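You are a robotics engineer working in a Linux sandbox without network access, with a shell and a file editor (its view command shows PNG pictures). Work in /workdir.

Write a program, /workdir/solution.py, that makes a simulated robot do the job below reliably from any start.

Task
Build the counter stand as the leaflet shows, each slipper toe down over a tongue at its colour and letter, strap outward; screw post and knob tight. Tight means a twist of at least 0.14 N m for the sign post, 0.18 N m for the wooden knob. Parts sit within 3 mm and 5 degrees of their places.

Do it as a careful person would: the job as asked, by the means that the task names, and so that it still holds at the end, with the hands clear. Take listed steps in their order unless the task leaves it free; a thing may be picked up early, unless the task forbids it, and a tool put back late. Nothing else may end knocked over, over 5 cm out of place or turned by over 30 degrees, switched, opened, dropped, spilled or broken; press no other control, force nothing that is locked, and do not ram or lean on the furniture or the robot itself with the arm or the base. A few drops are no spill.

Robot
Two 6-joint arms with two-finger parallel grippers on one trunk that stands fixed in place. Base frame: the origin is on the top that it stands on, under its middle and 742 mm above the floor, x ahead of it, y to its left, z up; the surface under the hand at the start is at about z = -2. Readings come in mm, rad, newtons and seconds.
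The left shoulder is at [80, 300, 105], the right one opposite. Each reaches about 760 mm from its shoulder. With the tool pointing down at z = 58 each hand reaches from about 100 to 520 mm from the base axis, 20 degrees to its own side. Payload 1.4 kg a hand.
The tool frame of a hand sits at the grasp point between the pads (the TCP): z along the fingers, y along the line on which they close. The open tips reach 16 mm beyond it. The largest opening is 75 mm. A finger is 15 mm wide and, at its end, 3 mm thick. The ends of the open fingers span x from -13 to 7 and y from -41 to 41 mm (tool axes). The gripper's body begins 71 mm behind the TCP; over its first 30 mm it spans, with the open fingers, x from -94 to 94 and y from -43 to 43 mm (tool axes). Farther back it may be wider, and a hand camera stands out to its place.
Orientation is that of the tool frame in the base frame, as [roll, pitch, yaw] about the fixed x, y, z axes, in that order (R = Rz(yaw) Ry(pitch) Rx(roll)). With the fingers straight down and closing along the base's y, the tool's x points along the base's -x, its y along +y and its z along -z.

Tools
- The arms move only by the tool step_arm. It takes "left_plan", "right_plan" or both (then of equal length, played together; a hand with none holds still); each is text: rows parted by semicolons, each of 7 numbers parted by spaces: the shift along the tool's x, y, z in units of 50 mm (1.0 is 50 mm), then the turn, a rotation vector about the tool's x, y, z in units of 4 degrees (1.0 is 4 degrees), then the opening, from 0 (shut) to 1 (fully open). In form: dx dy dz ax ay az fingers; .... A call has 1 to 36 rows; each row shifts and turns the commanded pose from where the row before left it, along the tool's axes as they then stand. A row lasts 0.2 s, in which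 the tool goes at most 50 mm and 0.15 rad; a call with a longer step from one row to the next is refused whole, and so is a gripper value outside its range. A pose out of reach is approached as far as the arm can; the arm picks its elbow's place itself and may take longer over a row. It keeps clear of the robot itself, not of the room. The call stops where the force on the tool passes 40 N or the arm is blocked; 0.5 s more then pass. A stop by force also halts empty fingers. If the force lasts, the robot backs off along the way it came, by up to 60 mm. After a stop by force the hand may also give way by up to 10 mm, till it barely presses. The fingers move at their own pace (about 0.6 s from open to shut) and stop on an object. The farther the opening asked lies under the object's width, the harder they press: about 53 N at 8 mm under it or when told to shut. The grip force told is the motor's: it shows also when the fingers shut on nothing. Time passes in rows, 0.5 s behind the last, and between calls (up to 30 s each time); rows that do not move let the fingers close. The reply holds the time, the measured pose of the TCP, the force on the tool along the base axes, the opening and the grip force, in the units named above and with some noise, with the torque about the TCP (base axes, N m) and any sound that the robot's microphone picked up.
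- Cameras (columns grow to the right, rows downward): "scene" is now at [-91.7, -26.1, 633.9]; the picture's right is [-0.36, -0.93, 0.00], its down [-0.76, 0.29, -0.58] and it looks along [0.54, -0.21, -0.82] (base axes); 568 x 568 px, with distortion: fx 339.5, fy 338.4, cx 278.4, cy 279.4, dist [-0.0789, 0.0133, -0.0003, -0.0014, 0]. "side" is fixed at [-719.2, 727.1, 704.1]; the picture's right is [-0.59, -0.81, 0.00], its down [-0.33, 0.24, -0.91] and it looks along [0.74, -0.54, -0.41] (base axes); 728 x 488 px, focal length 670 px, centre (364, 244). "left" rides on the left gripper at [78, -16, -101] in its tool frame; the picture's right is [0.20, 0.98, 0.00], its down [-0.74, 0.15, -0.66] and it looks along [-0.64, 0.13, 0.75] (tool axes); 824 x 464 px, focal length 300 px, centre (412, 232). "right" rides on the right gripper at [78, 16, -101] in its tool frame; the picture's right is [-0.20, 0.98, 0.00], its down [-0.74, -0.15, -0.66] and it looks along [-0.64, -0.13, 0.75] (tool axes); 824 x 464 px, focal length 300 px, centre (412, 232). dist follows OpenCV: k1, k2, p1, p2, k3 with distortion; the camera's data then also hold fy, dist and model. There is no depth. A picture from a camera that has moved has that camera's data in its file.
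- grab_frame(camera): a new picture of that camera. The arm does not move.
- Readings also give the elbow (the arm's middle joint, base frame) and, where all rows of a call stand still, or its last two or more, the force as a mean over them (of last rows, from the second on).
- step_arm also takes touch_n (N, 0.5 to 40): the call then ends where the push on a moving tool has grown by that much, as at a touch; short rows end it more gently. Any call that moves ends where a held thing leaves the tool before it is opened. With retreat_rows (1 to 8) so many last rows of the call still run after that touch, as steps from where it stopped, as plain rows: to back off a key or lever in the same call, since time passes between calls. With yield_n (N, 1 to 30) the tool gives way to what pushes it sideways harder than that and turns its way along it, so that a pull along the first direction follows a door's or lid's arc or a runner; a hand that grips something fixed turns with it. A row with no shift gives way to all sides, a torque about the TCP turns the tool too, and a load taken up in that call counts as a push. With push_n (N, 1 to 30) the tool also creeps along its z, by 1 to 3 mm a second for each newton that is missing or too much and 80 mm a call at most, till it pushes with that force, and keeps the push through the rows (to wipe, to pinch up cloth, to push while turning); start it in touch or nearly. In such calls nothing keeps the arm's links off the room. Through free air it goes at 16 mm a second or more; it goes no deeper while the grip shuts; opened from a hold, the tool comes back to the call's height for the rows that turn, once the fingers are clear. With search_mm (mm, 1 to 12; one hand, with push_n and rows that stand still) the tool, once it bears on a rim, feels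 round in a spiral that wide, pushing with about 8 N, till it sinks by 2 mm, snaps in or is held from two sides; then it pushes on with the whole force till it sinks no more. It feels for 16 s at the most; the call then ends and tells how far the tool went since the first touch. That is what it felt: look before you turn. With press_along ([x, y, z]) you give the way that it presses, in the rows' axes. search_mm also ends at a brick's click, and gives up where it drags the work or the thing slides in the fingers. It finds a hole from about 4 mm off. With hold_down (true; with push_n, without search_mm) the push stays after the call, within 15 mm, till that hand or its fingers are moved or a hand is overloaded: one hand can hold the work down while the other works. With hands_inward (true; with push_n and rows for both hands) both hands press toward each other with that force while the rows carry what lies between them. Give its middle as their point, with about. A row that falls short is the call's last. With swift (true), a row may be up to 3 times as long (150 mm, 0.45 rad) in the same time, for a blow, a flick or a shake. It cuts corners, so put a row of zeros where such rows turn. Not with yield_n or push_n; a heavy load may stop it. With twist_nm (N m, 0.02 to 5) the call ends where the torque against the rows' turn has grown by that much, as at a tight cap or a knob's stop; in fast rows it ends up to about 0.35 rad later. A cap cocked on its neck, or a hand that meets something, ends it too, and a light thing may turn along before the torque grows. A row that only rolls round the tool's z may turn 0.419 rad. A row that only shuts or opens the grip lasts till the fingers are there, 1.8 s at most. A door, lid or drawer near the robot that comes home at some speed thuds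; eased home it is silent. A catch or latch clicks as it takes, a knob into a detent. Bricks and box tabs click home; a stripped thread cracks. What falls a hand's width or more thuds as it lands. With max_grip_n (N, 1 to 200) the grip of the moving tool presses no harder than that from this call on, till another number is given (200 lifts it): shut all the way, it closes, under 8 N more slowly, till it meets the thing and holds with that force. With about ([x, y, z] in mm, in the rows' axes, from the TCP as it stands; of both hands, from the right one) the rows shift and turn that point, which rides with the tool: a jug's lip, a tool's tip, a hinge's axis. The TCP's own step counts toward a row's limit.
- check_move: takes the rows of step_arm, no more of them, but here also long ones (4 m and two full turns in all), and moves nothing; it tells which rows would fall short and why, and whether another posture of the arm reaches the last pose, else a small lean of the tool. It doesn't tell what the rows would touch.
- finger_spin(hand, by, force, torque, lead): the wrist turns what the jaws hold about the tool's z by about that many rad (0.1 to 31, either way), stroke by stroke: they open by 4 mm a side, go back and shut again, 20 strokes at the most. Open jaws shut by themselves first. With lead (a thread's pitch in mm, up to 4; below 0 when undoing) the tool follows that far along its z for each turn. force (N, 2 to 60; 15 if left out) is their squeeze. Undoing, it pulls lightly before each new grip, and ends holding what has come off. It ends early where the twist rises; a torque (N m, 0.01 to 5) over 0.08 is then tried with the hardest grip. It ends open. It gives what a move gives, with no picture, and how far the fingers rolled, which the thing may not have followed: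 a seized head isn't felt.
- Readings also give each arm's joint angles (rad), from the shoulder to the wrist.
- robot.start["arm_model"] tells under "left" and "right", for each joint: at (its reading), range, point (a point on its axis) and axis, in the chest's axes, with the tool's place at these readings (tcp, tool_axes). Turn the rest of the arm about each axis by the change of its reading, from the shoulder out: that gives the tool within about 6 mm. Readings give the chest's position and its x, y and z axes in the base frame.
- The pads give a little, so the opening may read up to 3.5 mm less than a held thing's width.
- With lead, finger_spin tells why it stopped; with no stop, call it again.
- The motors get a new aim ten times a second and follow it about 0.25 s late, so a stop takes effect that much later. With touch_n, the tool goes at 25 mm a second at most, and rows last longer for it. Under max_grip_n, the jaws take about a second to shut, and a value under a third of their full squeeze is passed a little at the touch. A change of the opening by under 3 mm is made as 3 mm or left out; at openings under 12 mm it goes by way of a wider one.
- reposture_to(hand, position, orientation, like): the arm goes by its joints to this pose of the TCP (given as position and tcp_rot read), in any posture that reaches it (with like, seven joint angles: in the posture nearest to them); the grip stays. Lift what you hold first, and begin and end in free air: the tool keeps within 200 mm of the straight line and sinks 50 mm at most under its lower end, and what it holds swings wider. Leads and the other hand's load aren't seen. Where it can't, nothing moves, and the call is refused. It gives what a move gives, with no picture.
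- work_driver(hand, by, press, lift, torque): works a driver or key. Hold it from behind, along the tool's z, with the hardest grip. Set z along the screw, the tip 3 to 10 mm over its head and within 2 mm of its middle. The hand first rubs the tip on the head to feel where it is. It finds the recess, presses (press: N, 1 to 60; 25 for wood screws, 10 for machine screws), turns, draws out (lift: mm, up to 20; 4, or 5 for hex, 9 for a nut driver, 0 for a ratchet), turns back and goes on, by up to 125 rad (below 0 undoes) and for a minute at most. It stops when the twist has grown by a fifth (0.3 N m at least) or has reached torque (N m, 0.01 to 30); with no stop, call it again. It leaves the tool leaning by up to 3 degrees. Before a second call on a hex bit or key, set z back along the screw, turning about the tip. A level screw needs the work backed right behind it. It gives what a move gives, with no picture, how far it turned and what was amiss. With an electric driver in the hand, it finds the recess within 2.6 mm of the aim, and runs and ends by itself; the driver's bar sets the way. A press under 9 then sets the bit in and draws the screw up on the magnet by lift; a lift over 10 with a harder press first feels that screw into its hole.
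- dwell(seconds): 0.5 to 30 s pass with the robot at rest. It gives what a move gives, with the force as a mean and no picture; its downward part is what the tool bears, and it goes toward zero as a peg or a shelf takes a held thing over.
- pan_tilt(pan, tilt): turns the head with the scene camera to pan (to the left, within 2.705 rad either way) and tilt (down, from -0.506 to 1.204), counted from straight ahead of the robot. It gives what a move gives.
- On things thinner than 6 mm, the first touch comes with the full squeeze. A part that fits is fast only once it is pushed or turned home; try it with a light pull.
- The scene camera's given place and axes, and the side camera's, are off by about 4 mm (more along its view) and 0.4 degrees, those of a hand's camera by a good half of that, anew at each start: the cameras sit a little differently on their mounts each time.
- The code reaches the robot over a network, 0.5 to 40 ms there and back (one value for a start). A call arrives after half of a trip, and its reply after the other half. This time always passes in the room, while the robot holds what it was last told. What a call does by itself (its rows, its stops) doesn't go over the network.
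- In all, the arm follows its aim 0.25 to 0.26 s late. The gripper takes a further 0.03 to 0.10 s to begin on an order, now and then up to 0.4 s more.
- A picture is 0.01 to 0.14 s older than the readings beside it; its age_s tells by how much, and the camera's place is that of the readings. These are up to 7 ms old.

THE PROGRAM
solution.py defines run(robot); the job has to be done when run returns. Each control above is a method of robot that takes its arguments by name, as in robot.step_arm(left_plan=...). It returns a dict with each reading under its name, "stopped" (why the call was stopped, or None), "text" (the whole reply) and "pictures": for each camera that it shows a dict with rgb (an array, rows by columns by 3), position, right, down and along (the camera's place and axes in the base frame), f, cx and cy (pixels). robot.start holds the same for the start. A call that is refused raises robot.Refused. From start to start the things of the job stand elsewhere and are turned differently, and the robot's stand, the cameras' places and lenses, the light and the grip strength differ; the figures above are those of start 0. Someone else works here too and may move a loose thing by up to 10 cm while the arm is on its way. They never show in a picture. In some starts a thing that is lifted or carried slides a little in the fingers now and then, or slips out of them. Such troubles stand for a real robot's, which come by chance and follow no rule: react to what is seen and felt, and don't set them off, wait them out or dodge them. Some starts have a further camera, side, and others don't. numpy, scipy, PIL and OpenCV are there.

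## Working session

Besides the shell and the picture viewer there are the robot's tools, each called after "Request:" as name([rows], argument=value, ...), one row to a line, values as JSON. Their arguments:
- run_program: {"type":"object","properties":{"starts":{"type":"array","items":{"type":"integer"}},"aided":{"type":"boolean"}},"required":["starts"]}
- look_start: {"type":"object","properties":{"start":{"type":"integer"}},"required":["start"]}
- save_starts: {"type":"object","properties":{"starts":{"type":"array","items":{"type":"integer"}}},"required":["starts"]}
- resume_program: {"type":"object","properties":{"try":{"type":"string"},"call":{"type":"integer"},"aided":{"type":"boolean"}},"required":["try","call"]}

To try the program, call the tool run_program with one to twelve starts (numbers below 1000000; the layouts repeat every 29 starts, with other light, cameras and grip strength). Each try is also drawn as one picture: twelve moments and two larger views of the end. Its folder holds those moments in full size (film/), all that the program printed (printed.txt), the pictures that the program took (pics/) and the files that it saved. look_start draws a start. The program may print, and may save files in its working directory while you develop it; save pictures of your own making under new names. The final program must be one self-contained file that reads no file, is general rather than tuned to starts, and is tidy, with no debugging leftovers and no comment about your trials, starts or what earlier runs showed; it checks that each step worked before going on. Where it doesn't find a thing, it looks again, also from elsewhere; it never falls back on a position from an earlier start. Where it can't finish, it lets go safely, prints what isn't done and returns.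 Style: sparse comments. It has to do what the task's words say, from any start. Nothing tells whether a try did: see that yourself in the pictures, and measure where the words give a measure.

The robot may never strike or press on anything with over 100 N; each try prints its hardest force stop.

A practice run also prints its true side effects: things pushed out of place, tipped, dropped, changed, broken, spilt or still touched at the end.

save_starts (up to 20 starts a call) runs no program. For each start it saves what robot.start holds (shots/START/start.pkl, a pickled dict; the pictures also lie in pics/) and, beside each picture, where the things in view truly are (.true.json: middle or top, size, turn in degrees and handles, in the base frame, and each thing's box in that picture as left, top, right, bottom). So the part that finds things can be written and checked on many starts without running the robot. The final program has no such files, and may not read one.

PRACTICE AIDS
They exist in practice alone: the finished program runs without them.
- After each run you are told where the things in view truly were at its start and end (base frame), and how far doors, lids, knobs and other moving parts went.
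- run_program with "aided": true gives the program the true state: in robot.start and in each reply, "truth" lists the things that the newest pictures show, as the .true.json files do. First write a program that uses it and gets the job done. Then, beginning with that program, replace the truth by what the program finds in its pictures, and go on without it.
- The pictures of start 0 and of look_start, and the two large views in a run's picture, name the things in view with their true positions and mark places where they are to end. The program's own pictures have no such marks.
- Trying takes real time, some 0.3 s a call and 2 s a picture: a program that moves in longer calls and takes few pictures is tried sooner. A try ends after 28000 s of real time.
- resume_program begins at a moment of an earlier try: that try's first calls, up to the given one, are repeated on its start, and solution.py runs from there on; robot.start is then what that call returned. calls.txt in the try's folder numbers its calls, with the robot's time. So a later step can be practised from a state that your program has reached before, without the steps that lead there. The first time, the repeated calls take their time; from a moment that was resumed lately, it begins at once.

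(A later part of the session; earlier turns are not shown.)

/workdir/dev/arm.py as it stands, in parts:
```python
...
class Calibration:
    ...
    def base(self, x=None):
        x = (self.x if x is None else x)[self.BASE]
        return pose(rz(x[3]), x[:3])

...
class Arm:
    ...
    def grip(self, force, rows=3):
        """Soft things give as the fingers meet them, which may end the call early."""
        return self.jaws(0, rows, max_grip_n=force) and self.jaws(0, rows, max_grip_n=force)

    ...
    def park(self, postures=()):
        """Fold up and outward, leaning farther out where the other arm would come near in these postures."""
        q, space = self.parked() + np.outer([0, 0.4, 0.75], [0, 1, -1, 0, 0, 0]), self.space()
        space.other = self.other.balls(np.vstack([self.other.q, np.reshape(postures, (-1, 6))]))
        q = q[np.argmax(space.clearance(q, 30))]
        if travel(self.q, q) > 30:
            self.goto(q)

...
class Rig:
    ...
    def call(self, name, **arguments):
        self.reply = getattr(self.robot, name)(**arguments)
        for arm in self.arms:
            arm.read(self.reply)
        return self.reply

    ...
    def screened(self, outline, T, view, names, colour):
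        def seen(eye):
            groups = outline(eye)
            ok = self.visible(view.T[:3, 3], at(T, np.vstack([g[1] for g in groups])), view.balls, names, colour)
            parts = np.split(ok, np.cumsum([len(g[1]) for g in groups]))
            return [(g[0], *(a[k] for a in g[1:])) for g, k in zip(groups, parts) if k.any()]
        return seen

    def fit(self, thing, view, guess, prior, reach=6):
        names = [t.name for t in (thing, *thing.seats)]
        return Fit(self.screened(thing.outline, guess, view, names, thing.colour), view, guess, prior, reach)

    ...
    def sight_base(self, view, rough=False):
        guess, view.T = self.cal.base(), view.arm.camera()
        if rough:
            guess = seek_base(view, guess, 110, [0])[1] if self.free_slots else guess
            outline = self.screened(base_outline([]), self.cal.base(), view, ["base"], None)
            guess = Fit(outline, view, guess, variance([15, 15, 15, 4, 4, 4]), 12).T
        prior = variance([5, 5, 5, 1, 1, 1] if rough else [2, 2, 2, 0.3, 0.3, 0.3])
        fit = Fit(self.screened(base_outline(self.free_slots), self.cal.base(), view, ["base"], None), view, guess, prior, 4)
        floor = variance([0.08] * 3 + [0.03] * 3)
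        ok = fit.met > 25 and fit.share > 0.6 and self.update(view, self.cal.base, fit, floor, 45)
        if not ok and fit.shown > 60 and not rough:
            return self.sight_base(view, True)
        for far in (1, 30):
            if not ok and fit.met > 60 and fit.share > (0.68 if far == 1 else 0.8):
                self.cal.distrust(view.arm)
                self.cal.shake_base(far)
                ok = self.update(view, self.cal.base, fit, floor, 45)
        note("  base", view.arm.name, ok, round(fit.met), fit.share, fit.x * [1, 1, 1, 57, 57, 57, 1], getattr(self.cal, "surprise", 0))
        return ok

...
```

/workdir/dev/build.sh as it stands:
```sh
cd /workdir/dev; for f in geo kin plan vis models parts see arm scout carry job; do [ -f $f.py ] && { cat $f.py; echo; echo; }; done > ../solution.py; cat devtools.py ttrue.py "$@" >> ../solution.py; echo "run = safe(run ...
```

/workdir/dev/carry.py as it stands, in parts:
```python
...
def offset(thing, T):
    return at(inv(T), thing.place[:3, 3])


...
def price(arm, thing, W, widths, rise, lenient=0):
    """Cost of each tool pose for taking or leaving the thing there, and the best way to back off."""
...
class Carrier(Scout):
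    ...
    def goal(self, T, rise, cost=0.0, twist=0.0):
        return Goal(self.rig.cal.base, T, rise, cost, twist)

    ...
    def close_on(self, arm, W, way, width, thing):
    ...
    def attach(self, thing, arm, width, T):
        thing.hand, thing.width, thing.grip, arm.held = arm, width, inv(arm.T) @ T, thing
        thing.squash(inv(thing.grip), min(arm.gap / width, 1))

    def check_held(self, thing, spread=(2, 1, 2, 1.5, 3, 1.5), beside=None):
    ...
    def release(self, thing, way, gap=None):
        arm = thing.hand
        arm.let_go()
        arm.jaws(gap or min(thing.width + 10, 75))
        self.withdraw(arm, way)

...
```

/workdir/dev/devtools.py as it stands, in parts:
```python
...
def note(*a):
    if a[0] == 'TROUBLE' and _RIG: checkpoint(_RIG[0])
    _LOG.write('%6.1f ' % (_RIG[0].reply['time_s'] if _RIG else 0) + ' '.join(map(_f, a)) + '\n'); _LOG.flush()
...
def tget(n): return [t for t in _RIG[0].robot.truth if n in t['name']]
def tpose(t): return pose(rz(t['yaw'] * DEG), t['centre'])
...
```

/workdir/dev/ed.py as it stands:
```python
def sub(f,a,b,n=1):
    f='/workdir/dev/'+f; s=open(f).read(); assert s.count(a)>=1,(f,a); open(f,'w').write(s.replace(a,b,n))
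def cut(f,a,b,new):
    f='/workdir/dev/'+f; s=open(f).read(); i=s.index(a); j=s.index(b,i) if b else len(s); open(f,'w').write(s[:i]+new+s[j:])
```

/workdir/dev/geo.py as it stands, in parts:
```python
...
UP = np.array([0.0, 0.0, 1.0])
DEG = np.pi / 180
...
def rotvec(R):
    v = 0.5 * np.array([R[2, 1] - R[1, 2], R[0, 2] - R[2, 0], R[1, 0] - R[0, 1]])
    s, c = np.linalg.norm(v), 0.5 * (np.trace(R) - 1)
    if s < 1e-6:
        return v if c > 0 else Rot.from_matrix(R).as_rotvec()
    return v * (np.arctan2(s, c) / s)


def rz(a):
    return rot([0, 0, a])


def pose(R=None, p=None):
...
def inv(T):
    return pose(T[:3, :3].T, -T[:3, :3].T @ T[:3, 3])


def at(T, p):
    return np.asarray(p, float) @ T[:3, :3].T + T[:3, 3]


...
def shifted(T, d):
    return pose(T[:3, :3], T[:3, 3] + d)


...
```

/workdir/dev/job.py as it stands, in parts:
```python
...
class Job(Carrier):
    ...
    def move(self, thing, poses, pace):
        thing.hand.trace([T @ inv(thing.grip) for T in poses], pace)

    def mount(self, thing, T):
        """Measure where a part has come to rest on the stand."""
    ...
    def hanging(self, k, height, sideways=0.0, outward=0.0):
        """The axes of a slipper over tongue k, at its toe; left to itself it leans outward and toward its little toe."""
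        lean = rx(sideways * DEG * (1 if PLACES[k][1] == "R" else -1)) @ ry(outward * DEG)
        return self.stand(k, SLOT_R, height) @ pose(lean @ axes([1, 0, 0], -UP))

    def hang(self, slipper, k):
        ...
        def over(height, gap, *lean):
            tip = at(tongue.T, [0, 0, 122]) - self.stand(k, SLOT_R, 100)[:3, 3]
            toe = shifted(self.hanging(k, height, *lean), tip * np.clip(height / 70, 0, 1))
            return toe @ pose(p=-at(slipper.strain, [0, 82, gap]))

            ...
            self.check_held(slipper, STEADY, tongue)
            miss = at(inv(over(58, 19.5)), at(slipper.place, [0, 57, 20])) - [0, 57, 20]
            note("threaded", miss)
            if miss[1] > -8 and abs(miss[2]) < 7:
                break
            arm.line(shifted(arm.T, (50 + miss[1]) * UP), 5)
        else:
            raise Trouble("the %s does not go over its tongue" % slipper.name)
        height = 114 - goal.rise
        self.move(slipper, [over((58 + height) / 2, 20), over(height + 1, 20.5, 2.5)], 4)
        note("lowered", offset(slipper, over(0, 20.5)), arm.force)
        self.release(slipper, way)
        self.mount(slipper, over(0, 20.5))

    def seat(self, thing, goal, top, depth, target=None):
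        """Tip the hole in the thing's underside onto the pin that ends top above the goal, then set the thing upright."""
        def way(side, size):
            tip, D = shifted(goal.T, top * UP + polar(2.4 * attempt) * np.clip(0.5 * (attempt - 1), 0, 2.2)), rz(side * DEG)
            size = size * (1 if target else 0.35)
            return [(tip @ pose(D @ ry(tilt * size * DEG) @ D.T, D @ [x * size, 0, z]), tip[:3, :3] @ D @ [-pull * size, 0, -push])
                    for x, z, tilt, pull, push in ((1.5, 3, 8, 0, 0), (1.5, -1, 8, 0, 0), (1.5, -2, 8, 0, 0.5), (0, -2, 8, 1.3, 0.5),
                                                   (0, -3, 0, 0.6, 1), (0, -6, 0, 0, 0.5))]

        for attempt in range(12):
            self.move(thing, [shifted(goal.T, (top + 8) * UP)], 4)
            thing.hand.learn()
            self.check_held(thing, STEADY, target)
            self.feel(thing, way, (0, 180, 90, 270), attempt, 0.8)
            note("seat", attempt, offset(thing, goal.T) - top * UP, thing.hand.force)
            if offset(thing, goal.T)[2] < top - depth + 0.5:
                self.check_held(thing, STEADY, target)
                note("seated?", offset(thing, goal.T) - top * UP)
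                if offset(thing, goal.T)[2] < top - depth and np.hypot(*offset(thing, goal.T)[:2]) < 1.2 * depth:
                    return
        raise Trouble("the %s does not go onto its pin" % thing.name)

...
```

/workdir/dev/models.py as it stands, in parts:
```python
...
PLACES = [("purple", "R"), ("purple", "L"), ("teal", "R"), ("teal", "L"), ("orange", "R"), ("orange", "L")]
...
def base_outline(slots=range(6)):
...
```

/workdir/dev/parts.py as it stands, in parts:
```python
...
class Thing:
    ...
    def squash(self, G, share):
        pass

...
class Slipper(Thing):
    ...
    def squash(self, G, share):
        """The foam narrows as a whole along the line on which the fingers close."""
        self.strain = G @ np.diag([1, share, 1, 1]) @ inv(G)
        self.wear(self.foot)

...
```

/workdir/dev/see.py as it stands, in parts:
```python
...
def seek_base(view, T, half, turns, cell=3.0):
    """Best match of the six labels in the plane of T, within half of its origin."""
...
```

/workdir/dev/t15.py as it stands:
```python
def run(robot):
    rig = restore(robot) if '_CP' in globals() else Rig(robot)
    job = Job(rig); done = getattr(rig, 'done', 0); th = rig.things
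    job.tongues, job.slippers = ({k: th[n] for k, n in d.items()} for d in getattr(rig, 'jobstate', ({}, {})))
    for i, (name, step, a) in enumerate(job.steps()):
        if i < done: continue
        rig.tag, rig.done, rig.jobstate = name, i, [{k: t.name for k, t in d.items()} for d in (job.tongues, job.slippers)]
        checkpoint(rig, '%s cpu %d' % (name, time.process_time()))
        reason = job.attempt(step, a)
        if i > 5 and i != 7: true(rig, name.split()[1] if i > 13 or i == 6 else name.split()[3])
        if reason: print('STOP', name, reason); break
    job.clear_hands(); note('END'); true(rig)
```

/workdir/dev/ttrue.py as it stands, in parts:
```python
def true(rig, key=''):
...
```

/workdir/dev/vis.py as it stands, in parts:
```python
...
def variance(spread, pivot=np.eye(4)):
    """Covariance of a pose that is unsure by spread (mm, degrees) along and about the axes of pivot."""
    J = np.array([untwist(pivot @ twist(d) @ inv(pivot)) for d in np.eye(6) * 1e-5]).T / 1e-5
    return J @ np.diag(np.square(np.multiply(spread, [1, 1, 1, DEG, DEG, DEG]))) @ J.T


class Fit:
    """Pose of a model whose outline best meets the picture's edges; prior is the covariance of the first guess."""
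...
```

```bash
cd /workdir/dev; cat > e.py <<'E'
from ed import *
sub('arm.py','''            guess = seek_base(view, guess, 110, [0])[1] if self.free_slots else guess
            outline = self.screened(base_outline([]), self.cal.base(), view, ["base"], None)
            guess = Fit(outline, view, guess, variance([15, 15, 15, 4, 4, 4]), 12).T
''','''            if self.free_slots:
                planes, turns = [shifted(guess, z * UP) for z in range(-30, 31, 15)], np.array([-5, 0, 5]) * DEG
                guess = max((seek_base(view, T, 110, turns) for T in planes), key=lambda found: found[0])[1]
            outline = self.screened(base_outline([]), self.cal.base(), view, ["base"], None)
            fits = [Fit(outline, view, guess, variance([20, 20, 20, 5, 5, 5]), reach) for reach in (12, 24)]
            guess = max(fits, key=lambda fit: fit.met).T
''')
E
python3 e.py; cat fin.py; python3 fin.py '035*'; python3 fin.py '031*'; ls ../runs | tr '\n' ' '; cat parts.py | sed -n 95,190p
```

```text
import sys,re,glob,numpy as np
for r in sys.argv[1:]:
  for d in sorted(glob.glob('/workdir/runs/'+r)):
    L=open(d+'/log.txt').read(); print(d[14:])
    first={}
    for m in re.finditer(r'TRUE wooden tongue (\d) (\[.*\]) yaw (\S+) tilt (\d+)',L.split(' END')[0]): first.setdefault(m[1],m[2]+' '+m[4])
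    L=L.split(' END')[-1]
    for k in '012345':
        a=re.search(r'slipper %s (\[.*\]) yaw (\S+) tilt (\d+)'%k,L); b=re.search(r'tongue %s (\[.*\]) yaw (\S+) tilt (\d+)'%k,L)
        print('  ',k,a and ' '.join(a.groups()),' | ',b and ' '.join(b.groups()),' | bare',first.get(k))
035_start63
   0 [94.1 -12.5 76.0] 6.00 95  |  [84.4 -3.1 41.0] 0.00 5  | bare [82.2 -0.3 40.0] 0
   1 [93.7 11.3 77.0] -2.00 97  |  [84.9 3.0 40.0] 0.00 5  | bare [83.5 -0.4 40.0] 2
   2 [94.0 -8.0 77.0] 5.00 97  |  [85.0 -1.4 40.0] 0.00 4  | bare [82.3 -0.1 40.0] 0
   3 [94.6 8.6 78.0] -2.00 98  |  [85.1 0.9 40.0] 0.00 3  | bare [83.3 -1.2 40.0] 1
   4 [94.1 -12.5 76.0] 7.00 95  |  [85.2 -2.9 41.0] 0.00 5  | bare [82.1 -0.1 40.0] 0
   5 [94.8 5.0 78.0] 1.00 98  |  [85.0 0.8 40.0] 0.00 3  | bare [81.4 0.4 40.0] 0
035_start68
   0 [93.9 -6.5 77.0] 7.00 96  |  [84.6 -0.3 39.0] 0.00 3  | bare [81.6 0.1 39.0] 0
   1 [93.9 11.6 76.0] -8.00 95  |  [84.4 3.3 40.0] 0.00 5  | bare [80.6 -0.5 39.0] 2
   2 [94.8 -8.8 77.0] 1.00 97  |  [85.2 -1.6 39.0] 0.00 3  | bare [81.6 -1.4 39.0] 0
   3 [94.4 5.5 77.0] -6.00 96  |  [84.5 -1.3 39.0] 0.00 3  | bare [81.6 0.1 39.0] 0
   4 [93.3 -12.5 76.0] 7.00 95  |  [84.4 -4.4 40.0] 0.00 5  | bare [81.2 0.8 39.0] 1
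   5 [94.2 10.4 76.0] -8.00 95  |  [84.6 2.6 40.0] 0.00 5  | bare [82.8 0.2 39.0] 0
035_start73
   0 [94.1 -6.4 77.0] 3.00 97  |  [85.0 0.5 39.0] 0.00 3  | bare [82.0 1.4 39.0] 0
   1 [93.6 13.1 76.0] -6.00 95  |  [84.9 4.3 40.0] 1.00 5  | bare [83.3 1.1 39.0] 0
   2 [91.9 -7.5 79.0] 5.00 93  |  [84.6 -0.0 39.0] 0.00 3  | bare [82.4 0.1 39.0] 0
   3 [86.9 8.5 79.0] -4.00 91  |  [81.0 0.4 40.0] 0.00 1  | bare [82.0 0.4 39.0] 0
   4 [93.3 -11.6 76.0] 8.00 95  |  [84.6 -2.9 40.0] 0.00 5  | bare [81.1 0.9 39.0] 0
   5 [93.2 13.5 76.0] -7.00 95  |  [84.8 4.5 40.0] 0.00 5  | bare [81.5 0.6 39.0] 0
035_start78
   0 [94.9 -8.2 77.0] 1.00 97  |  [84.5 -0.7 39.0] 0.00 3  | bare [81.3 -0.6 39.0] 0
   1 [94.7 5.9 77.0] -5.00 97  |  None  | bare [82.8 -0.7 39.0] 0
   2 [94.6 -13.3 76.0] 4.00 96  |  [85.6 -3.8 40.0] 0.00 5  | bare [82.2 -0.9 39.0] 0
   3 [87.9 12.7 78.0] -4.00 90  |  [83.7 2.1 40.0] 0.00 5  | bare [80.4 -0.9 39.0] 1
   4 [86.8 10.7 79.0] -5.00 90  |  [81.3 2.1 40.0] -1.00 2  | bare [82.0 0.0 39.0] 0
   5 [93.6 11.7 76.0] -7.00 95  |  None  | bare [79.6 0.8 39.0] 2
031_start38
   0 None  |  None  | bare None
   1 None  |  None  | bare None
   2 None  |  None  | bare None
   3 None  |  None  | bare None
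   4 None  |  None  | bare None
   5 None  |  None  | bare None
003_start0 004_start17 005_start17 005_start4 005_start6 006_start18 006_start20 007_start18 008_start18 008_start20 009_start6 010_start18 010_start6 011_start6 012_start6 013_start6 014_start18 014_start6 015_start18 016_start18 017_start18 018_start0 018_start1 018_start2 018_start3 018_start5 018_start7 018_start8 018_start9 019_start1 019_start10 019_start20 019_start23 020_start1 020_start10 020_start20 020_start23 021_start20 022_start16 022_start21 022_start3 022_start6 023_start6 024_start10 024_start11 024_start16 024_start21 024_start26 024_start3 024_start6 025_start11 026_start18 026_start2 026_start3 026_start4 026_start6 026_start9 027_start10 027_start15 027_start20 027_start22 027_start4 027_start5 028_start20 028_start34 028_start39 028_start4 028_start44 028_start51 029_start35 029_start38 029_start47 030_start38 031_start38 032_start38 033_start38 034_start38 035_start63 035_start68 035_start73 035_start78 class Slipper(Thing):
    """Origin under the middle of the sole, y toward the toe; the figures are those of a right foot."""

    soft, squeeze, give, weight = True, 6.5, 22, 0.25
    pad = [0, -50, 9]
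    rests = [np.eye(4), pose(ry(np.pi) @ rx(-19 * DEG), 44 * UP), pose(ry(np.pi) @ rx(22 * DEG), 48 * UP),
             pose(ry(90 * DEG), 31 * UP), pose(ry(-90 * DEG), 31 * UP)]
    play = [2, 2, 2, 4, 3, 4], pose(p=[0, 65, 15])
    vagueness = variance([0.3, 0.3, 0.3, 0.3, 0.5, 0.3])
    SOLE = [[-10.2, -81.6], [10.9, -81.3], [22.9, -73.2], [28.2, -58.4], [28.7, -32.1], [30.5, -12.2], [32.9, 8.1],
            [33.6, 27.6], [31.8, 51.1], [24.4, 67.6], [12.6, 78.5], [-3.9, 82.4], [-20, 77.6], [-30.1, 64.2],
            [-32.6, 46.7], [-33.1, 23.7], [-31.2, 4.3], [-28.2, -14.7], [-27.2, -36.6], [-27.2, -60.7], [-21.8, -73.6]]
    FLANK = [[4.9, 0.1, 0.2], [1.7, 3.3, 3.6], [0.9, 8.7, 8.1], [1.3, 15.9, 14.4], [2.4, 18.5, 16.6]]
    ARCHES = [[[-28.8, -5.1, 17.1], [-29, 4.6, 23.8], [-26.5, 4.4, 36.7], [-15.9, 6.8, 46.6], [0.2, 7.1, 48.5],
               [15.5, 7.6, 45.8], [26.9, 5.1, 35.5], [30.3, 2.2, 24.8], [30, -6, 16.8]],
              [[-30.7, 14.2, 15], [-30.3, 14.5, 24.1], [-26.6, 13, 34.7], [0, 12, 40], [25.4, 13.1, 34.1],
               [31.1, 14.3, 24.4], [30.8, 14, 15]],
              [[-31.5, 40, 14.1], [-30.3, 40.2, 21.4], [-25.9, 40.5, 29.4], [-15.1, 40, 33.1], [22.2, 40.2, 28.2],
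               [29.8, 40.9, 21.7], [31.1, 40.1, 14.4]],
              [[-27.2, 61.6, 14.9], [-28, 60, 20.2], [-21.4, 59.4, 26.2], [-12.4, 58.8, 28.3], [-2, 57.3, 29.4],
               [7.7, 56.1, 28.9], [18.2, 54.9, 26.4], [26.7, 54.8, 20.5], [25.6, 56.4, 15.5]]]

    def __init__(self, name, colour):
        grasps = []
        for y, width, cost in ((-58, 54, 0), (-36, 55.5, 0.1), (-16, 57, 0.3), (22, 64, 0.8), (42, 64, 1)):
            grasps += fan([0.4, y, 10], [1, 0, 0], -UP, range(0, 360, 10), width, cost)
        grasps = [(above(G, width), width, cost) for G, width, cost in grasps]
        section = np.vstack([P[np.abs(P[:, 1] - 8) < 10] for _, P in self.model(colour, "R")]) - [0, 8, 19]
        for closing in (ry(a * DEG)[:, 0] for a in range(20, 180, 20)):
            reach = section @ closing
            middle = [0, 8, 19] + closing * (reach.min() + reach.max()) / 2
            grasps += fan(middle, closing, [0, 1, 0], [*range(-150, -20, 20), *range(30, 160, 20)], round(np.ptp(reach)), MAKESHIFT + 3)
        for a in range(-100, 101, 10):
            grasps += fan([0, -54, 9.2] - 16 * polar((90 + a) * DEG), UP, [0, 1, 0], [a], 18.4, 0.3)
        bulk = [box(pose(p=[0, -27, 9]), [28, 27, 9]), drum(pose(p=[0, -54, 0]), 27.5, 0, 18.5),
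                drum(pose(p=[-1, 51, 0]), 30, 0, 17), box(pose(p=[0, 26, 12]), [32, 28, 12]),
                box(pose(rx(-21 * DEG), [0, 29, 28]), [25, 27, 11])]
        cloud = np.vstack([balls([x, -63, 9], [x, 62, 9], 17, 7) for x in (-13, 13)] + [[[0, 18, 22, 32], [0, 40, 14, 26]]])
        super().__init__(name, colour, self.model(colour, None), bulk, cloud, grasps)
        self.foot, self.rightness, self.strain = None, 0.0, np.eye(4)

    def wear(self, foot):
        self.foot = foot
        self.shape([(colour, at(self.strain, P)) for colour, P in self.model(self.colour, foot)])

    def squash(self, G, share):
        """The foam narrows as a whole along the line on which the fingers close."""
        self.strain = G @ np.diag([1, share, 1, 1]) @ inv(G)
        self.wear(self.foot)

    @classmethod
    def model(cls, colour, foot):
        edge = smooth(cls.SOLE, True)
        t = np.roll(edge, -1, 0) - np.roll(edge, 1, 0)
        inward = t[:, ::-1] * [-1, 1] / np.linalg.norm(t, axis=1, keepdims=True)
        sole = np.vstack([np.column_stack([edge + inward * d, np.interp(edge[:, 1], [-80, 80], z)]) for d, *z in cls.FLANK])
        y = np.tile(edge[:, 1], len(cls.FLANK))
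        strap = np.vstack([smooth(a, False) for a in cls.ARCHES])
        pieces = [P - [0.2, 0, 0] for P in (sole[y < -4], sole[y > -16], strap)]
        if not foot:
            pieces = [P + np.outer(np.interp(P[:, 1], [35, 60, 82], [0, 1.6, 4]), [1, 0, 0]) for P in pieces]
        return [(colour, P * [-1 if foot == "L" else 1, 1, 1]) for P in pieces]


def round_grasps(heights, swings, width, turns=24):
    return [g for z, cost in heights for a in np.arange(turns) * 2 * np.pi / turns
            for g in fan([0, 0, z], polar(a), -UP, swings, width, cost)]


class Post(Thing):
    lift, weight = 26.0, 1.0
    swings = (45, 60, 75, 90)
    rests = [pose(p=14 * UP), np.eye(4), pose(rx(90 * DEG), 12.5 * UP)]

    def __init__(self):
        pieces = [("wood", lathe([(12.5, 14), (12.5, 190)]))]
        bulk = [drum(pose(), 12.5, 0, 190), drum(pose(), 4, 190, 251)]
        cloud = np.vstack([balls([0, 0, 8], [0, 0, 184], 15, 12), balls([0, 0, 203], [0, 0, 247], 7, 5)])
        super().__init__("post", "wood", pieces, bulk, cloud, round_grasps([(174, 0), (100, 1), (40, 2.5)], self.swings, 25))


class Sign(Thing):
    weight = 0.5
    play = [0.5, 0.5, 3, 0.5, 0.5, 4], np.eye(4)
    rests = [np.eye(4), pose(rx(90 * DEG), 10 * UP), pose(ry(90 * DEG), 60 * UP)]

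    def __init__(self):
        grasps = []
        for x in (-40, 0, 40):
            grasps += fan([x, 0, 34], [0, 1, 0], -UP, range(-180, 180, 10), 20, abs(x) / 80)
            grasps += fan([x, 0, 25], UP, [0, 1, 0], range(0, 360, 15), 50, 1)
            for up in (np.array([0, s, 0.0]) for s in (1, -1)):
                grasps += [(above(G, 50, -10, up), 50, 1.5) for G, _, _ in fan([x, 0, 25], UP, -up, range(-70, 71, 10), 50)]
            for skew in (-40, -20, 20, 40):
                grasps += fan([x, 0, 42], polar((90 + skew) * DEG), -UP, range(-70, 71, 20), 20 + abs(skew), MAKESHIFT + abs(skew) / 10)
        cloud = np.vstack([balls([-49, 0, z], [49, 0, z], 17, 6) for z in (12, 38)])
```

View /workdir/start0/pics/000_scene.png

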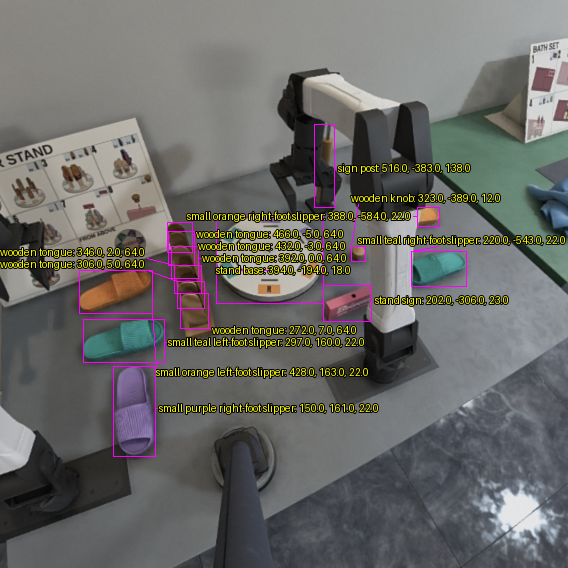

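```bash
cd /workdir/dev; python3 -c "import mujoco" 2>&1 | tail -1; cat fin2.py; python3 fin2.py '035_start7*' | cut -c1-250; grep CHECKPOINT ../runs/035_start{63,68,73,78}/log.txt | grep -i "making\|orange\|post" | grep -v tongue | cut -c9-120; cat mkcp.py
```

```text
import sys,re,glob,numpy as np,pickle
from lib import *
for r in sys.argv[1:]:
  for d in sorted(glob.glob('/workdir/runs/'+r)):
    L=open(d+'/log.txt').read(); print(d[14:])
    times={int(m[2]):float(m[1]) for m in re.finditer(r'([\d.]+)   pic (\d+)',L)}
    mounted=[float(m[1]) for m in re.finditer(r'([\d.]+) lowered',L)]
    low=[m[1] for m in re.finditer(r'lowered (\[.*?\])',L)]
    S={}; B=None
    for f in sorted(glob.glob(d+'/views/*.pkl')):
        n=int(f[-8:-4])
        if not mounted or times[n]<mounted[0]-100: continue
        tr=pickle.load(open(f,'rb'))['truth']
        if tget(tr,'base'): B=shifted(tpose(tget(tr,'base')[0]),[0,0,8])
        for t in tget(tr,'slipper') if B is not None else []:
            p=at(inv(B),t['centre'])
            if np.hypot(*p[:2])<110 and 70<p[2]<82:
                k=round(heading(p)/DEG/60)%6; p=rz(-k*60*DEG)@p
                S.setdefault(k,[]).append((times[n],p[0],p[1]*(1 if k%2 else -1),t['tilt']))
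    for (k,s),l in zip(S.items(),low):
        s=np.array(s); t=s[:,0]-s[0,0]
        print('  ',k,l.ljust(20),' '.join('%4d:%3.0f,%3.0f,%d'%(t[i],*s[i,1:]) for i in sorted({np.abs(t-x).argmin() for x in (0,5,20,60,200,500,9999)})))
035_start73
   4 [2.7 0.2 -1.2]          0: 89, 13,90    2: 89, 13,90   21: 89, 13,90   55: 89, 13,90  206: 89, 13,90  493: 90, 14,91 1413: 93, 12,95
   5 [-4.7 -2.3 0.9]         0: 88, 15,90    2: 88, 15,90   31: 88, 15,90   51: 88, 15,90  184: 88, 15,90  498: 91, 15,92 1307: 93, 13,95
   1 [-2.4 -0.7 -0.5]        0: 92, 13,93    2: 92, 13,93   11: 92, 13,93   60: 94, 14,94  197: 94, 14,94  413: 95, 14,96 1183: 94, 13,95
   0 [4.0 -31.0 0.1]         0: 88,  3,91    2: 88,  3,91   10: 88,  3,91   66: 88,  3,91  201: 89,  3,92  363: 92,  6,94 1134: 94,  6,97
   3 [-3.9 -53.0 -1.6]       0: 86,  5,90    2: 86,  5,90   19: 86,  5,90   60: 86,  5,90  195: 87,  7,91  558: 88,  9,91 1030: 87,  9,91
   2 [4.7 -14.9 -0.0]        0: 89,  9,90    2: 89,  9,90   15: 89,  9,90   62: 90, 10,90  164: 90, 10,90  499: 91,  8,91  935: 92,  7,93
035_start78
   5 [-3.7 -2.4 -0.1]        0: 86, 10,90    2: 86, 10,90   10: 86, 10,90   62: 86, 10,90  187: 87, 11,91  504: 90, 13,93 1285: 94, 12,95
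   4 [-7.7 -59.0 1.8]        0: 87,-11,91    2: 87,-11,91   21: 87,-11,91   60: 87,-11,91  194: 87,-11,91  494: 87,-13,90 1195: 87,-11,90
   0 [3.6 -0.7 -0.5]         0: 92,  7,93    2: 92,  7,93   28: 92,  7,93   46: 92,  7,93  203: 94,  7,94  414: 95,  8,95 1100: 95,  8,97
   1 [-4.4 -16.0 0.5]        0: 88,  9,90    6: 88,  9,90   13: 88,  9,90   64: 88,  9,90  198: 96,  9,96  506: 95,  9,97  941: 95,  6,97
   2 [3.2 -17.2 0.7]         0: 93,  8,95    2: 93,  8,95   17: 93,  8,95   55: 93,  8,95  150: 95, 14,96  498: 94, 14,97  836: 95, 13,96
   3 [-7.2 -4.0 -1.5]        0: 89,  9,91    7: 89,  9,91   64: 89, 10,91  275: 88, 13,90  436: 88, 13,90  750: 88, 13,90
035_start63/log.txt: 507.7 CHECKPOINT 277 making room round the stand cpu 39
035_start63/log.txt: 507.7 CHECKPOINT 277 the slipper at orange L cpu 39
035_start63/log.txt: 607.2 CHECKPOINT 331 the slipper at orange R cpu 44
035_start63/log.txt:1031.9 CHECKPOINT 576 the post cpu 65
035_start68/log.txt: 511.2 CHECKPOINT 289 making room round the stand cpu 40
035_start68/log.txt: 511.2 CHECKPOINT 289 the slipper at orange L cpu 40
035_start68/log.txt: 615.4 CHECKPOINT 351 the slipper at orange R cpu 48
035_start68/log.txt:1121.5 CHECKPOINT 650 the post cpu 77
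035_start73/log.txt: 602.9 CHECKPOINT 362 making room round the stand cpu 46
035_start73/log.txt: 602.9 CHECKPOINT 362 the slipper at orange R cpu 46
035_start73/log.txt: 698.4 CHECKPOINT 416 the slipper at orange L cpu 52
035_start73/log.txt:1176.7 CHECKPOINT 691 the post cpu 84
035_start78/log.txt: 481.4 CHECKPOINT 284 making room round the stand cpu 39
035_start78/log.txt: 520.3 CHECKPOINT 302 the slipper at orange L cpu 48
035_start78/log.txt: 613.4 CHECKPOINT 358 the slipper at orange R cpu 54
035_start78/log.txt:1148.2 CHECKPOINT 664 the post cpu 83
# python3 mkcp.py RUN N  -> cp.py
import sys,pickle,glob,zlib,base64,cv2
r=min(glob.glob(f'/workdir/runs/{sys.argv[1]}*'),key=len); n=int(sys.argv[2])
d=pickle.load(open(f'{r}/cp{n}.pkl','rb')); d['n']=n; d['pics']={}
for f in sorted(glob.glob(r+'/views/*.pkl')):
    v=pickle.load(open(f,'rb'))
    if v['cam'] not in d['pics']: d['pics'][v['cam']]=dict(v['pic'],rgb=cv2.imdecode(v['pic']['rgb'],1).shape)
    if {'left','right'}<=set(d['pics']): break
open('/workdir/dev/cp.py','w').write('_CP = %r\n'%base64.b64encode(zlib.compress(pickle.dumps(d))))
```

```bash
cd /workdir/dev; cat > e.py <<'E'
from ed import *
sub('job.py','''        height = 114 - goal.rise
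        self.move(slipper, [over((58 + height) / 2, 20), over(height + 1, 20.5, 2.5)], 4)
        note("lowered", offset(slipper, over(0, 20.5)), arm.force)
        self.release(slipper, way)
        self.mount(slipper, over(0, 20.5))
''','''        self.balance(slipper, k, 114 - goal.rise, way)

    def balance(self, slipper, k, height, way, aside=4.5, lean=-3.5, gap=19.5, outward=-1):
        """Let go where the slipper balances on its toe, with the strap's front just at the tongue's edge."""
        def poised(height, share):
            toe = self.hanging(k, height, lean * share, outward * share) @ pose(p=[aside * share * (1 if slipper.foot == "R" else -1), 0, 0])
            return toe @ pose(p=-at(slipper.strain, [0, 82, gap]))

        arm, home = slipper.hand, self.hanging(k, 0) @ pose(p=[0, -82, -20.7])
        shares = (1, 0.6, 0.3, 0)
        ends = np.array([poised(height, share) for share in shares]) @ inv(slipper.grip)
        share = shares[np.argmax(np.r_[np.isfinite(price(arm, slipper, ends, np.full(4, slipper.width), 0, 2)[0][:-1]), True])]
        self.move(slipper, [poised((58 + height) / 2, share / 2), poised(height + 4, share), poised(height, share)], 4)
        note("lowered", share, height, slipper.width, arm.gap, lie(self, k, slipper.place), arm.force)
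        self.release(slipper, way)
        self.mount(slipper, home)
''')
E
python3 e.py; cat >> devtools.py <<'E'
def lie(job, k, T):
    s = 1 if PLACES[k][1] == 'R' else -1
    D = inv(job.hanging(k, 0) @ pose(p=[0, -82, -20.7])) @ T
    c, toe, r = at(D, [0, 0, 24]) - [0, 0, 24], at(D, [0, 82, 10]) - [0, 82, 10], rotvec(D[:3, :3]) / DEG
    return 'mid %.1f %.1f toe %.1f %.1f up %.1f lean %.1f %.1f yaw %.1f' % (c[0] * s, c[2], toe[0] * s, toe[2], -toe[1], r[2] * s, -r[0], r[1] * s)
E
cat > t19.py <<'E'
_bal = Job.balance
SETS = [(4.5, -3.5, 19.5, -1), (6, -4.5, 19.5, -1), (3, -3, 19.5, 0), (5, -3.5, 19.5, -0.5)]
def truek(job, k):
    rig = job.rig
    if tget('base'): rig.B0 = shifted(tpose(tget('base')[0]), [0, 0, 8])
    out = []
    for t in tget('slipper') + tget('tongue'):
        p = rz(-k * 60 * DEG) @ at(inv(rig.B0), t['centre'])
        if np.hypot(p[0] - 85, p[1]) < 30: out.append('%.1f %.1f t%d' % (p[1] * (1 if k % 2 else -1), p[0] - (85.3 if 'slipper' in t['name'] else 82), t['tilt']))
    return ' | '.join(out)
def bal(self, slipper, k, height, way):
    for i, s in enumerate(SETS[-1:] if height > 1 else SETS):
        if i:
            if not self.close_on(arm, slipper.T @ G, way, width, slipper): break
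            self.attach(slipper, arm, width, slipper.T); slipper.mounted = False
            self.move(slipper, [self.hanging(k, 40) @ pose(p=-at(slipper.strain, [0, 82, 20]))], 4)
            self.check_held(slipper)
        arm, G, width = slipper.hand, inv(slipper.grip), slipper.width
        _bal(self, slipper, k, height, way, *s)
        note('REST', k, s, lie(self, k, slipper.T), ' true', truek(self, k))
Job.balance = bal
_steps = Job.steps
def steps(self):
    for s in _steps(self):
        if s[0] == 'the post': break
        yield s
    def wait():
        for a in self.rig.arms: a.park()
        for i in range(3):
            true(self.rig, 'base')
            for k in range(6): note('LATER', k, truek(self, k))
            for _ in range(10 * (i < 2)): self.rig.call('dwell', seconds=30)
    yield 'a wait', wait, ()
Job.steps = steps
E
python3 mkcp.py 035_start68 289; sh build.sh cp.py t15.py t19.py
```

```text
(no output)
```

Request:
resume_program(try="035_start68", call=289, aided=true)

```text
start 68: the program ran to its end; ended at 1979 s after 521 calls; force stops 0; side effects: none; picture: runs/036_start68/film.png
truly, at the start (base frame, mm): stand base middle [551.0, -207.0, 16.0], turned 7.0 degrees; small orange right-foot slipper middle [373.0, -504.0, 20.0], turned 16.0 degrees; small orange left-foot slipper middle [445.0, 118.0, 20.0], turned -178.0 degrees; small purple right-foot slipper middle [183.0, 143.0, 20.0], turned 13.0 degrees; small purple left-foot slipper middle [608.0, -578.0, 20.0], turned 98.0 degrees; small teal right-foot slipper middle [170.0, -653.0, 20.0], turned 46.0 degrees; small teal left-foot slipper middle [324.0, 134.0, 20.0], turned -173.0 degrees; wooden tongue middle [173.0, -116.0, 62.0],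 turned -74.0 degrees; wooden tongue middle [205.0, -107.0, 62.0], turned -74.0 degrees; wooden tongue middle [244.0, -95.0, 62.0], turned -74.0 degrees; wooden tongue middle [288.0, -82.0, 62.0], turned -74.0 degrees; wooden tongue middle [326.0, -71.0, 62.0], turned -74.0 degrees; wooden tongue middle [359.0, -61.0, 62.0], turned -74.0 degrees; stand sign middle [253.0, -234.0, 21.0], turned -140.0 degrees; sign post middle [579.0, -414.0, 136.0], turned -73.0 degrees; wooden knob middle [277.0, -340.0, 10.0], turned 154.0 degrees
truly, at the end (base frame, mm): stand base middle [551.0, -207.0, 16.0], turned 7.0 degrees; small orange right-foot slipper middle [523.0, -298.0, 101.0], turned 158.0 degrees; small orange left-foot slipper middle [615.0, -278.0, 103.0], turned -143.0 degrees; small purple right-foot slipper middle [638.0, -208.0, 103.0], turned -81.0 degrees; small purple left-foot slipper middle [597.0, -130.0, 104.0], turned -22.0 degrees; small teal right-foot slipper middle [487.0, -136.0, 102.0], turned 38.0 degrees; small teal left-foot slipper middle [456.0, -213.0, 103.0], turned 97.0 degrees; wooden tongue middle [632.0, -200.0, 64.0], turned -83.0 degrees; wooden tongue middle [586.0, -130.0, 64.0], turned 157.0 degrees; wooden tongue middle [603.0, -274.0, 63.0], turned -143.0 degrees; wooden tongue middle [519.0, -285.0, 64.0], turned 157.0 degrees; wooden tongue middle [467.0, -218.0, 63.0], turned -83.0 degrees; wooden tongue middle [500.0, -139.0, 63.0], turned -143.0 degrees; stand sign middle [253.0, -234.0, 21.0], turned -140.0 degrees; sign post middle [579.0, -414.0, 136.0], turned -73.0 degrees; wooden knob middle [277.0, -340.0, 10.0], turned 154.0 degrees
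```

```bash
cd /workdir/dev; grep "lowered\|REST\|LATER\|TROUBLE" ../runs/036_start68/log.txt | cut -c1-190
```

```text
 610.2 lowered 1 0 18.40 12.90 mid -0.4 3.8 toe 5.0 5.3 up 3.2 lean -3.8 -1.1 yaw 0.1 [-0.10 0.00 0.90]
 613.7 REST 5 (4.5, -3.5, 19.5, -1) mid -14.9 5.6 toe 5.5 1.9 up 0.0 lean -14.2 2.8 yaw -1.5  true -13.6 5.9 t93 | -3.4 0.6 t4
 629.6 lowered 1 0 18.40 14.70 mid -0.2 1.8 toe 6.1 3.0 up 0.3 lean -4.4 -0.8 yaw -0.1 [2.5 -0.4 1.5]
 632.9 REST 5 (6, -4.5, 19.5, -1) mid -14.7 3.2 toe 5.9 2.0 up 0.7 lean -14.4 0.9 yaw -0.8  true -14.0 3.1 t91 | -3.6 -0.8 t4
 648.3 lowered 1 0 18.40 13.30 mid -2.7 4.2 toe 1.9 4.1 up 1.7 lean -3.2 0.1 yaw 0.0 [0.9 -0.6 2.3]
 651.8 REST 5 (3, -3, 19.5, 0) mid -11.2 -3.6 toe 2.6 2.1 up 0.5 lean -9.5 -3.8 yaw -1.6  true -13.0 5.1 t92 | -2.6 1.2 t4
 723.7 lowered 1 30 54.00 52.80 mid 0.8 -0.3 toe 4.9 0.3 up 30.8 lean -2.9 -0.4 yaw 0.1 [-0.1 -1.1 2.0]
 727.1 REST 4 (5, -3.5, 19.5, -0.5) mid -6.6 7.5 toe 3.3 0.4 up 0.1 lean -6.9 5.1 yaw -0.2  true -9.8 9.4 t97 | -1.0 2.3 t3
 816.3 lowered 0.60 0 54.00 52.50 mid -2.7 -1.7 toe 0.6 -1.1 up 1.8 lean -2.2 -0.4 yaw -0.5 [-0.4 -1.9 1.3]
 819.8 REST 0 (4.5, -3.5, 19.5, -1) mid -12.3 2.3 toe 1.2 -1.4 up -1.1 lean -9.4 2.6 yaw -0.3  true -12.3 2.9 t93 | -2.0 -0.1 t3
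 835.9 lowered 0.60 0 54.00 52.80 mid -1.9 -0.9 toe 2.2 -0.2 up 0.1 lean -2.8 -0.5 yaw -0.4 [1.0 -0.4 1.5]
 839.4 REST 0 (6, -4.5, 19.5, -1) mid -11.0 -0.6 toe 1.4 -0.2 up -0.9 lean -8.4 -0.1 yaw -1.5  true -10.6 0.6 t90 | -1.3 -2.2 t3
 855.3 lowered 1 0 54.00 44.40 mid -2.6 0.0 toe 1.6 -0.1 up 0.7 lean -2.9 0.1 yaw 0.0 [0.9 -1.0 1.5]
 858.8 REST 0 (3, -3, 19.5, 0) mid -11.4 -0.2 toe 1.0 0.1 up -0.8 lean -8.6 -0.1 yaw -0.5  true -10.6 0.6 t90 | -1.3 -2.2 t3
 874.8 lowered 0 0 54.00 52.80 mid -1.5 -0.3 toe -1.8 -0.5 up 0.0 lean 0.2 0.1 yaw -0.1 [0.6 1.9 1.5]
 878.3 REST 0 (5, -3.5, 19.5, -0.5) mid 8.5 -0.2 toe -1.5 -0.1 up -1.1 lean 7.1 -0.1 yaw -0.5  true 8.5 0.3 t90 | 0.8 -1.5 t1
 967.8 lowered 1 0 18.40 12.60 mid 0.1 5.0 toe 5.3 6.3 up 1.6 lean -3.6 -0.9 yaw -0.0 [-0.4 -0.3 1.6]
 971.3 REST 1 (4.5, -3.5, 19.5, -1) mid -12.0 0.9 toe 3.9 1.1 up 0.5 lean -11.0 -0.1 yaw -1.0  true -12.3 3.6 t90 | -2.5 1.6 t3
 986.4 lowered 1 0 18.40 14.00 mid 1.1 4.4 toe 8.3 6.1 up -1.1 lean -5.0 -1.2 yaw 0.0 [-2.5 2.1 1.1]
 989.9 REST 1 (6, -4.5, 19.5, -1) mid -13.7 1.6 toe 6.0 1.6 up 0.8 lean -13.8 0.1 yaw -0.3  true -13.6 3.0 t90 | -3.4 2.0 t4
1005.9 lowered 1 0 18.40 13.60 mid -2.0 6.8 toe 2.1 7.1 up 1.8 lean -2.9 -0.2 yaw 0.1 [0.4 -1.4 2.3]
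1009.4 REST 1 (3, -3, 19.5, 0) mid -14.4 1.4 toe 1.2 1.5 up 0.4 lean -10.8 -0.0 yaw -1.1  true -14.5 3.4 t90 | -3.8 1.1 t4
1024.6 lowered 1 0 18.40 14.30 mid 0.2 4.5 toe 5.2 5.1 up 2.3 lean -3.4 -0.4 yaw -0.3 [-0.3 -1.2 1.6]
1028.1 REST 1 (5, -3.5, 19.5, -0.5) mid -14.2 1.9 toe 3.3 2.1 up 0.8 lean -12.3 -0.1 yaw -0.2  true -14.5 3.4 t90 | -3.1 2.9 t5
1148.7 lowered 1 0 18.40 12.60 mid -0.4 6.1 toe 4.4 7.4 up 0.5 lean -3.4 -0.9 yaw 0.1 [1.9 1.1 1.3]
1152.2 REST 2 (4.5, -3.5, 19.5, -1) mid -12.0 3.8 toe 3.9 2.8 up -0.6 lean -11.2 0.7 yaw 0.2  true -11.2 4.5 t91 | -1.8 2.0 t3
1165.6 lowered 1 0 18.40 13.60 mid -0.6 5.5 toe 5.8 6.9 up 0.4 lean -4.4 -1.0 yaw -0.0 [2.9 1.4 1.1]
1169.0 REST 2 (6, -4.5, 19.5, -1) mid -10.6 7.2 toe 4.7 0.9 up -0.4 lean -11.1 4.3 yaw 1.1  true -10.2 7.5 t94 | -1.0 1.4 t3
1184.1 lowered 1 0 18.40 15.00 mid -2.0 6.1 toe 2.5 6.5 up 0.8 lean -3.1 -0.3 yaw 0.0 [1.3 1.4 -0.1]
1187.6 REST 2 (3, -3, 19.5, 0) mid -10.0 9.1 toe 8.1 1.6 up -0.0 lean -12.7 5.5 yaw -0.6  true -9.8 9.7 t95 | -1.2 2.8 t3
1203.4 lowered 1 0 18.40 13.60 mid -0.0 8.0 toe 5.0 8.7 up -0.3 lean -3.5 -0.5 yaw 0.1 [1.4 0.8 1.4]
1206.9 REST 2 (5, -3.5, 19.5, -0.5) mid -9.0 6.9 toe 3.7 2.4 up -0.5 lean -8.9 3.2 yaw -0.3  true -8.8 7.7 t93 | 0.2 3.0 t3
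1291.8 lowered 0.60 0 54.00 53.20 mid -1.3 2.6 toe 1.4 3.6 up 1.2 lean -1.9 -0.7 yaw -0.1 [2.7 -0.3 0.6]
1295.3 REST 3 (4.5, -3.5, 19.5, -1) mid -8.3 4.0 toe 0.8 2.6 up -1.2 lean -6.2 1.1 yaw -1.2  true -8.0 4.4 t91 | -0.2 1.6 t2
1311.5 lowered 0.60 0 54.00 53.20 mid -0.3 2.3 toe 3.5 3.1 up 2.9 lean -2.6 -0.6 yaw -0.1 [2.8 -0.2 1.0]
1314.9 REST 3 (6, -4.5, 19.5, -1) mid -9.9 9.2 toe 2.7 1.2 up -1.1 lean -8.8 5.7 yaw -0.5  true -9.7 10.2 t96 | -1.3 2.5 t4
1329.7 lowered 1 0 54.00 44.80 mid -2.4 2.6 toe 1.7 2.6 up 1.0 lean -2.9 -0.0 yaw 0.0 [4.4 1.2 1.9]
1333.2 REST 3 (3, -3, 19.5, 0) mid -9.4 6.3 toe 0.8 1.6 up -1.3 lean -7.2 3.3 yaw 0.0  true -10.3 7.1 t93 | -1.2 1.5 t1
1348.4 lowered 0.60 0 54.00 53.20 mid -1.0 1.6 toe 2.1 1.9 up 1.6 lean -2.2 -0.2 yaw -0.0 [3.8 0.7 0.7]
1351.9 REST 3 (5, -3.5, 19.5, -0.5) mid -5.1 9.4 toe 1.0 1.3 up -0.7 lean -4.3 5.7 yaw -0.0  true -5.6 9.7 t95 | 0.7 2.7 t3
1364.2 LATER 0 11.6 0.9 t90 | 2.9 -0.8 t3
1364.2 LATER 1 -12.3 3.6 t90 | -2.1 2.6 t4
1364.2 LATER 2 -8.4 9.9 t96 | 0.2 3.0 t3
1364.2 LATER 3 -5.6 9.7 t95 | 0.7 2.7 t3
1364.2 LATER 4 -9.8 9.4 t97 | -1.0 2.3 t3
1364.2 LATER 5 8.4 9.9 t96 | 1.2 2.8 t3
1670.6 LATER 0 11.6 0.9 t90 | 2.9 -0.8 t3
1670.6 LATER 1 -12.3 3.6 t90 | -2.1 2.6 t4
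1670.6 LATER 2 -8.4 9.9 t96 | 0.2 3.0 t3
1670.6 LATER 3 -5.6 9.7 t95 | 0.7 2.7 t3
1670.6 LATER 4 -9.8 9.4 t97 | -1.0 2.3 t3
1670.6 LATER 5 8.4 9.9 t96 | 1.2 2.8 t3
1976.9 LATER 0 11.6 0.9 t90 | 2.9 -0.8 t3
1976.9 LATER 1 -12.3 3.6 t90 | -2.1 2.6 t4
1976.9 LATER 2 -8.4 9.9 t96 | 0.2 3.0 t3
1976.9 LATER 3 -5.6 9.7 t95 | 0.7 2.7 t3
1976.9 LATER 4 -9.8 9.4 t97 | -1.0 2.3 t3
1976.9 LATER 5 8.4 9.9 t96 | 1.2 2.8 t3
```

```bash
cd /workdir/dev
cat > e.py <<'E'
from ed import *
cut('job.py','    def balance(','    def seat(','''    def balance(self, slipper, k, height, way, inward=1, outward=6.5, lean=-0.5, force=2):
        """Let go where the slipper balances on its toe, with the strap's front snug on the tongue."""
        def poised(height, share):
            return self.hanging(k, height, lean, outward * share) @ pose(p=-at(slipper.strain, [0, 82, 20.7 + inward * share]))

        arm, home = slipper.hand, self.hanging(k, 0) @ pose(p=[0, -82, -20.7])
        shares = (1, 0.6, 0.3, 0)
        ends = np.array([poised(height, share) for share in shares]) @ inv(slipper.grip)
        share = shares[np.argmax(np.r_[np.isfinite(price(arm, slipper, ends, np.full(4, slipper.width), 0, 2)[0][:-1]), True])]
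        self.move(slipper, [poised((58 + height) / 2, 0), poised(height, share / 2)], 4)
        if force and not height:
            arm.grip(force)
            slipper.squash(inv(slipper.grip), min(arm.gap / slipper.width, 1))
        self.move(slipper, [poised(height, share)], 2)
        note("lowered", share, height, slipper.width, arm.gap, lie(self, k, slipper.place), arm.force)
        self.release(slipper, way)
        self.mount(slipper, home)

''')
sub('t19.py','SETS = [(4.5, -3.5, 19.5, -1), (6, -4.5, 19.5, -1), (3, -3, 19.5, 0), (5, -3.5, 19.5, -0.5)]','SETS = [(2, 7, -0.5, 0), (7, 1.5, -0.5, 1.5), (10, 3, -0.5, 2.5), (3, 8, -0.5, 2)]')
sub('t19.py','''        for i in range(3):
            true(self.rig, 'base')
            for k in range(6): note('LATER', k, truek(self, k))
            for _ in range(10 * (i < 2)): self.rig.call('dwell', seconds=30)
''','''        true(self.rig, 'base')
        for k in range(6): note('LATER', k, truek(self, k))
''')
E
python3 e.py; sh build.sh cp.py t15.py t19.py
```

```text
(no output)
```

Request:
resume_program(try="035_start68", call=289, aided=true)

```text
start 68: the program ran to its end; ended at 1456 s after 553 calls; force stops 0; side effects: none; picture: runs/037_start68/film.png
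truly, at the start (base frame, mm): stand base middle [551.0, -207.0, 16.0], turned 7.0 degrees; small orange right-foot slipper middle [373.0, -504.0, 20.0], turned 16.0 degrees; small orange left-foot slipper middle [445.0, 118.0, 20.0], turned -178.0 degrees; small purple right-foot slipper middle [183.0, 143.0, 20.0], turned 13.0 degrees; small purple left-foot slipper middle [608.0, -578.0, 20.0], turned 98.0 degrees; small teal right-foot slipper middle [170.0, -653.0, 20.0], turned 46.0 degrees; small teal left-foot slipper middle [324.0, 134.0, 20.0], turned -173.0 degrees; wooden tongue middle [173.0, -116.0, 62.0], turned -74.0 degrees; wooden tongue middle [205.0, -107.0, 62.0], turned -74.0 degrees; wooden tongue middle [244.0, -95.0, 62.0], turned -74.0 degrees; wooden tongue middle [288.0, -82.0, 62.0], turned -74.0 degrees; wooden tongue middle [326.0, -71.0, 62.0], turned -74.0 degrees; wooden tongue middle [359.0, -61.0, 62.0], turned -74.0 degrees; stand sign middle [253.0, -234.0, 21.0], turned -140.0 degrees; sign post middle [579.0, -414.0, 136.0], turned -73.0 degrees; wooden knob middle [277.0, -340.0, 10.0], turned 154.0 degrees
truly, at the end (base frame, mm): stand base middle [551.0, -207.0, 16.0], turned 7.0 degrees; small orange right-foot slipper middle [513.0, -294.0, 102.0], turned 156.0 degrees; small orange left-foot slipper middle [607.0, -283.0, 102.0], turned -143.0 degrees; small purple right-foot slipper middle [645.0, -195.0, 102.0], turned -83.0 degrees; small purple left-foot slipper middle [585.0, -118.0, 102.0], turned -23.0 degrees; small teal right-foot slipper middle [492.0, -133.0, 102.0], turned 37.0 degrees; small teal left-foot slipper middle [456.0, -218.0, 103.0], turned 97.0 degrees; wooden tongue middle [635.0,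 -197.0, 63.0], turned -83.0 degrees; wooden tongue middle [585.0, -129.0, 63.0], turned 157.0 degrees; wooden tongue middle [602.0, -275.0, 63.0], turned -143.0 degrees; wooden tongue middle [518.0, -285.0, 63.0], turned 157.0 degrees; wooden tongue middle [467.0, -217.0, 63.0], turned -83.0 degrees; wooden tongue middle [500.0, -139.0, 63.0], turned -143.0 degrees; stand sign middle [253.0, -234.0, 21.0], turned -140.0 degrees; sign post middle [579.0, -414.0, 136.0], turned -73.0 degrees; wooden knob middle [277.0, -340.0, 10.0], turned 154.0 degrees
```

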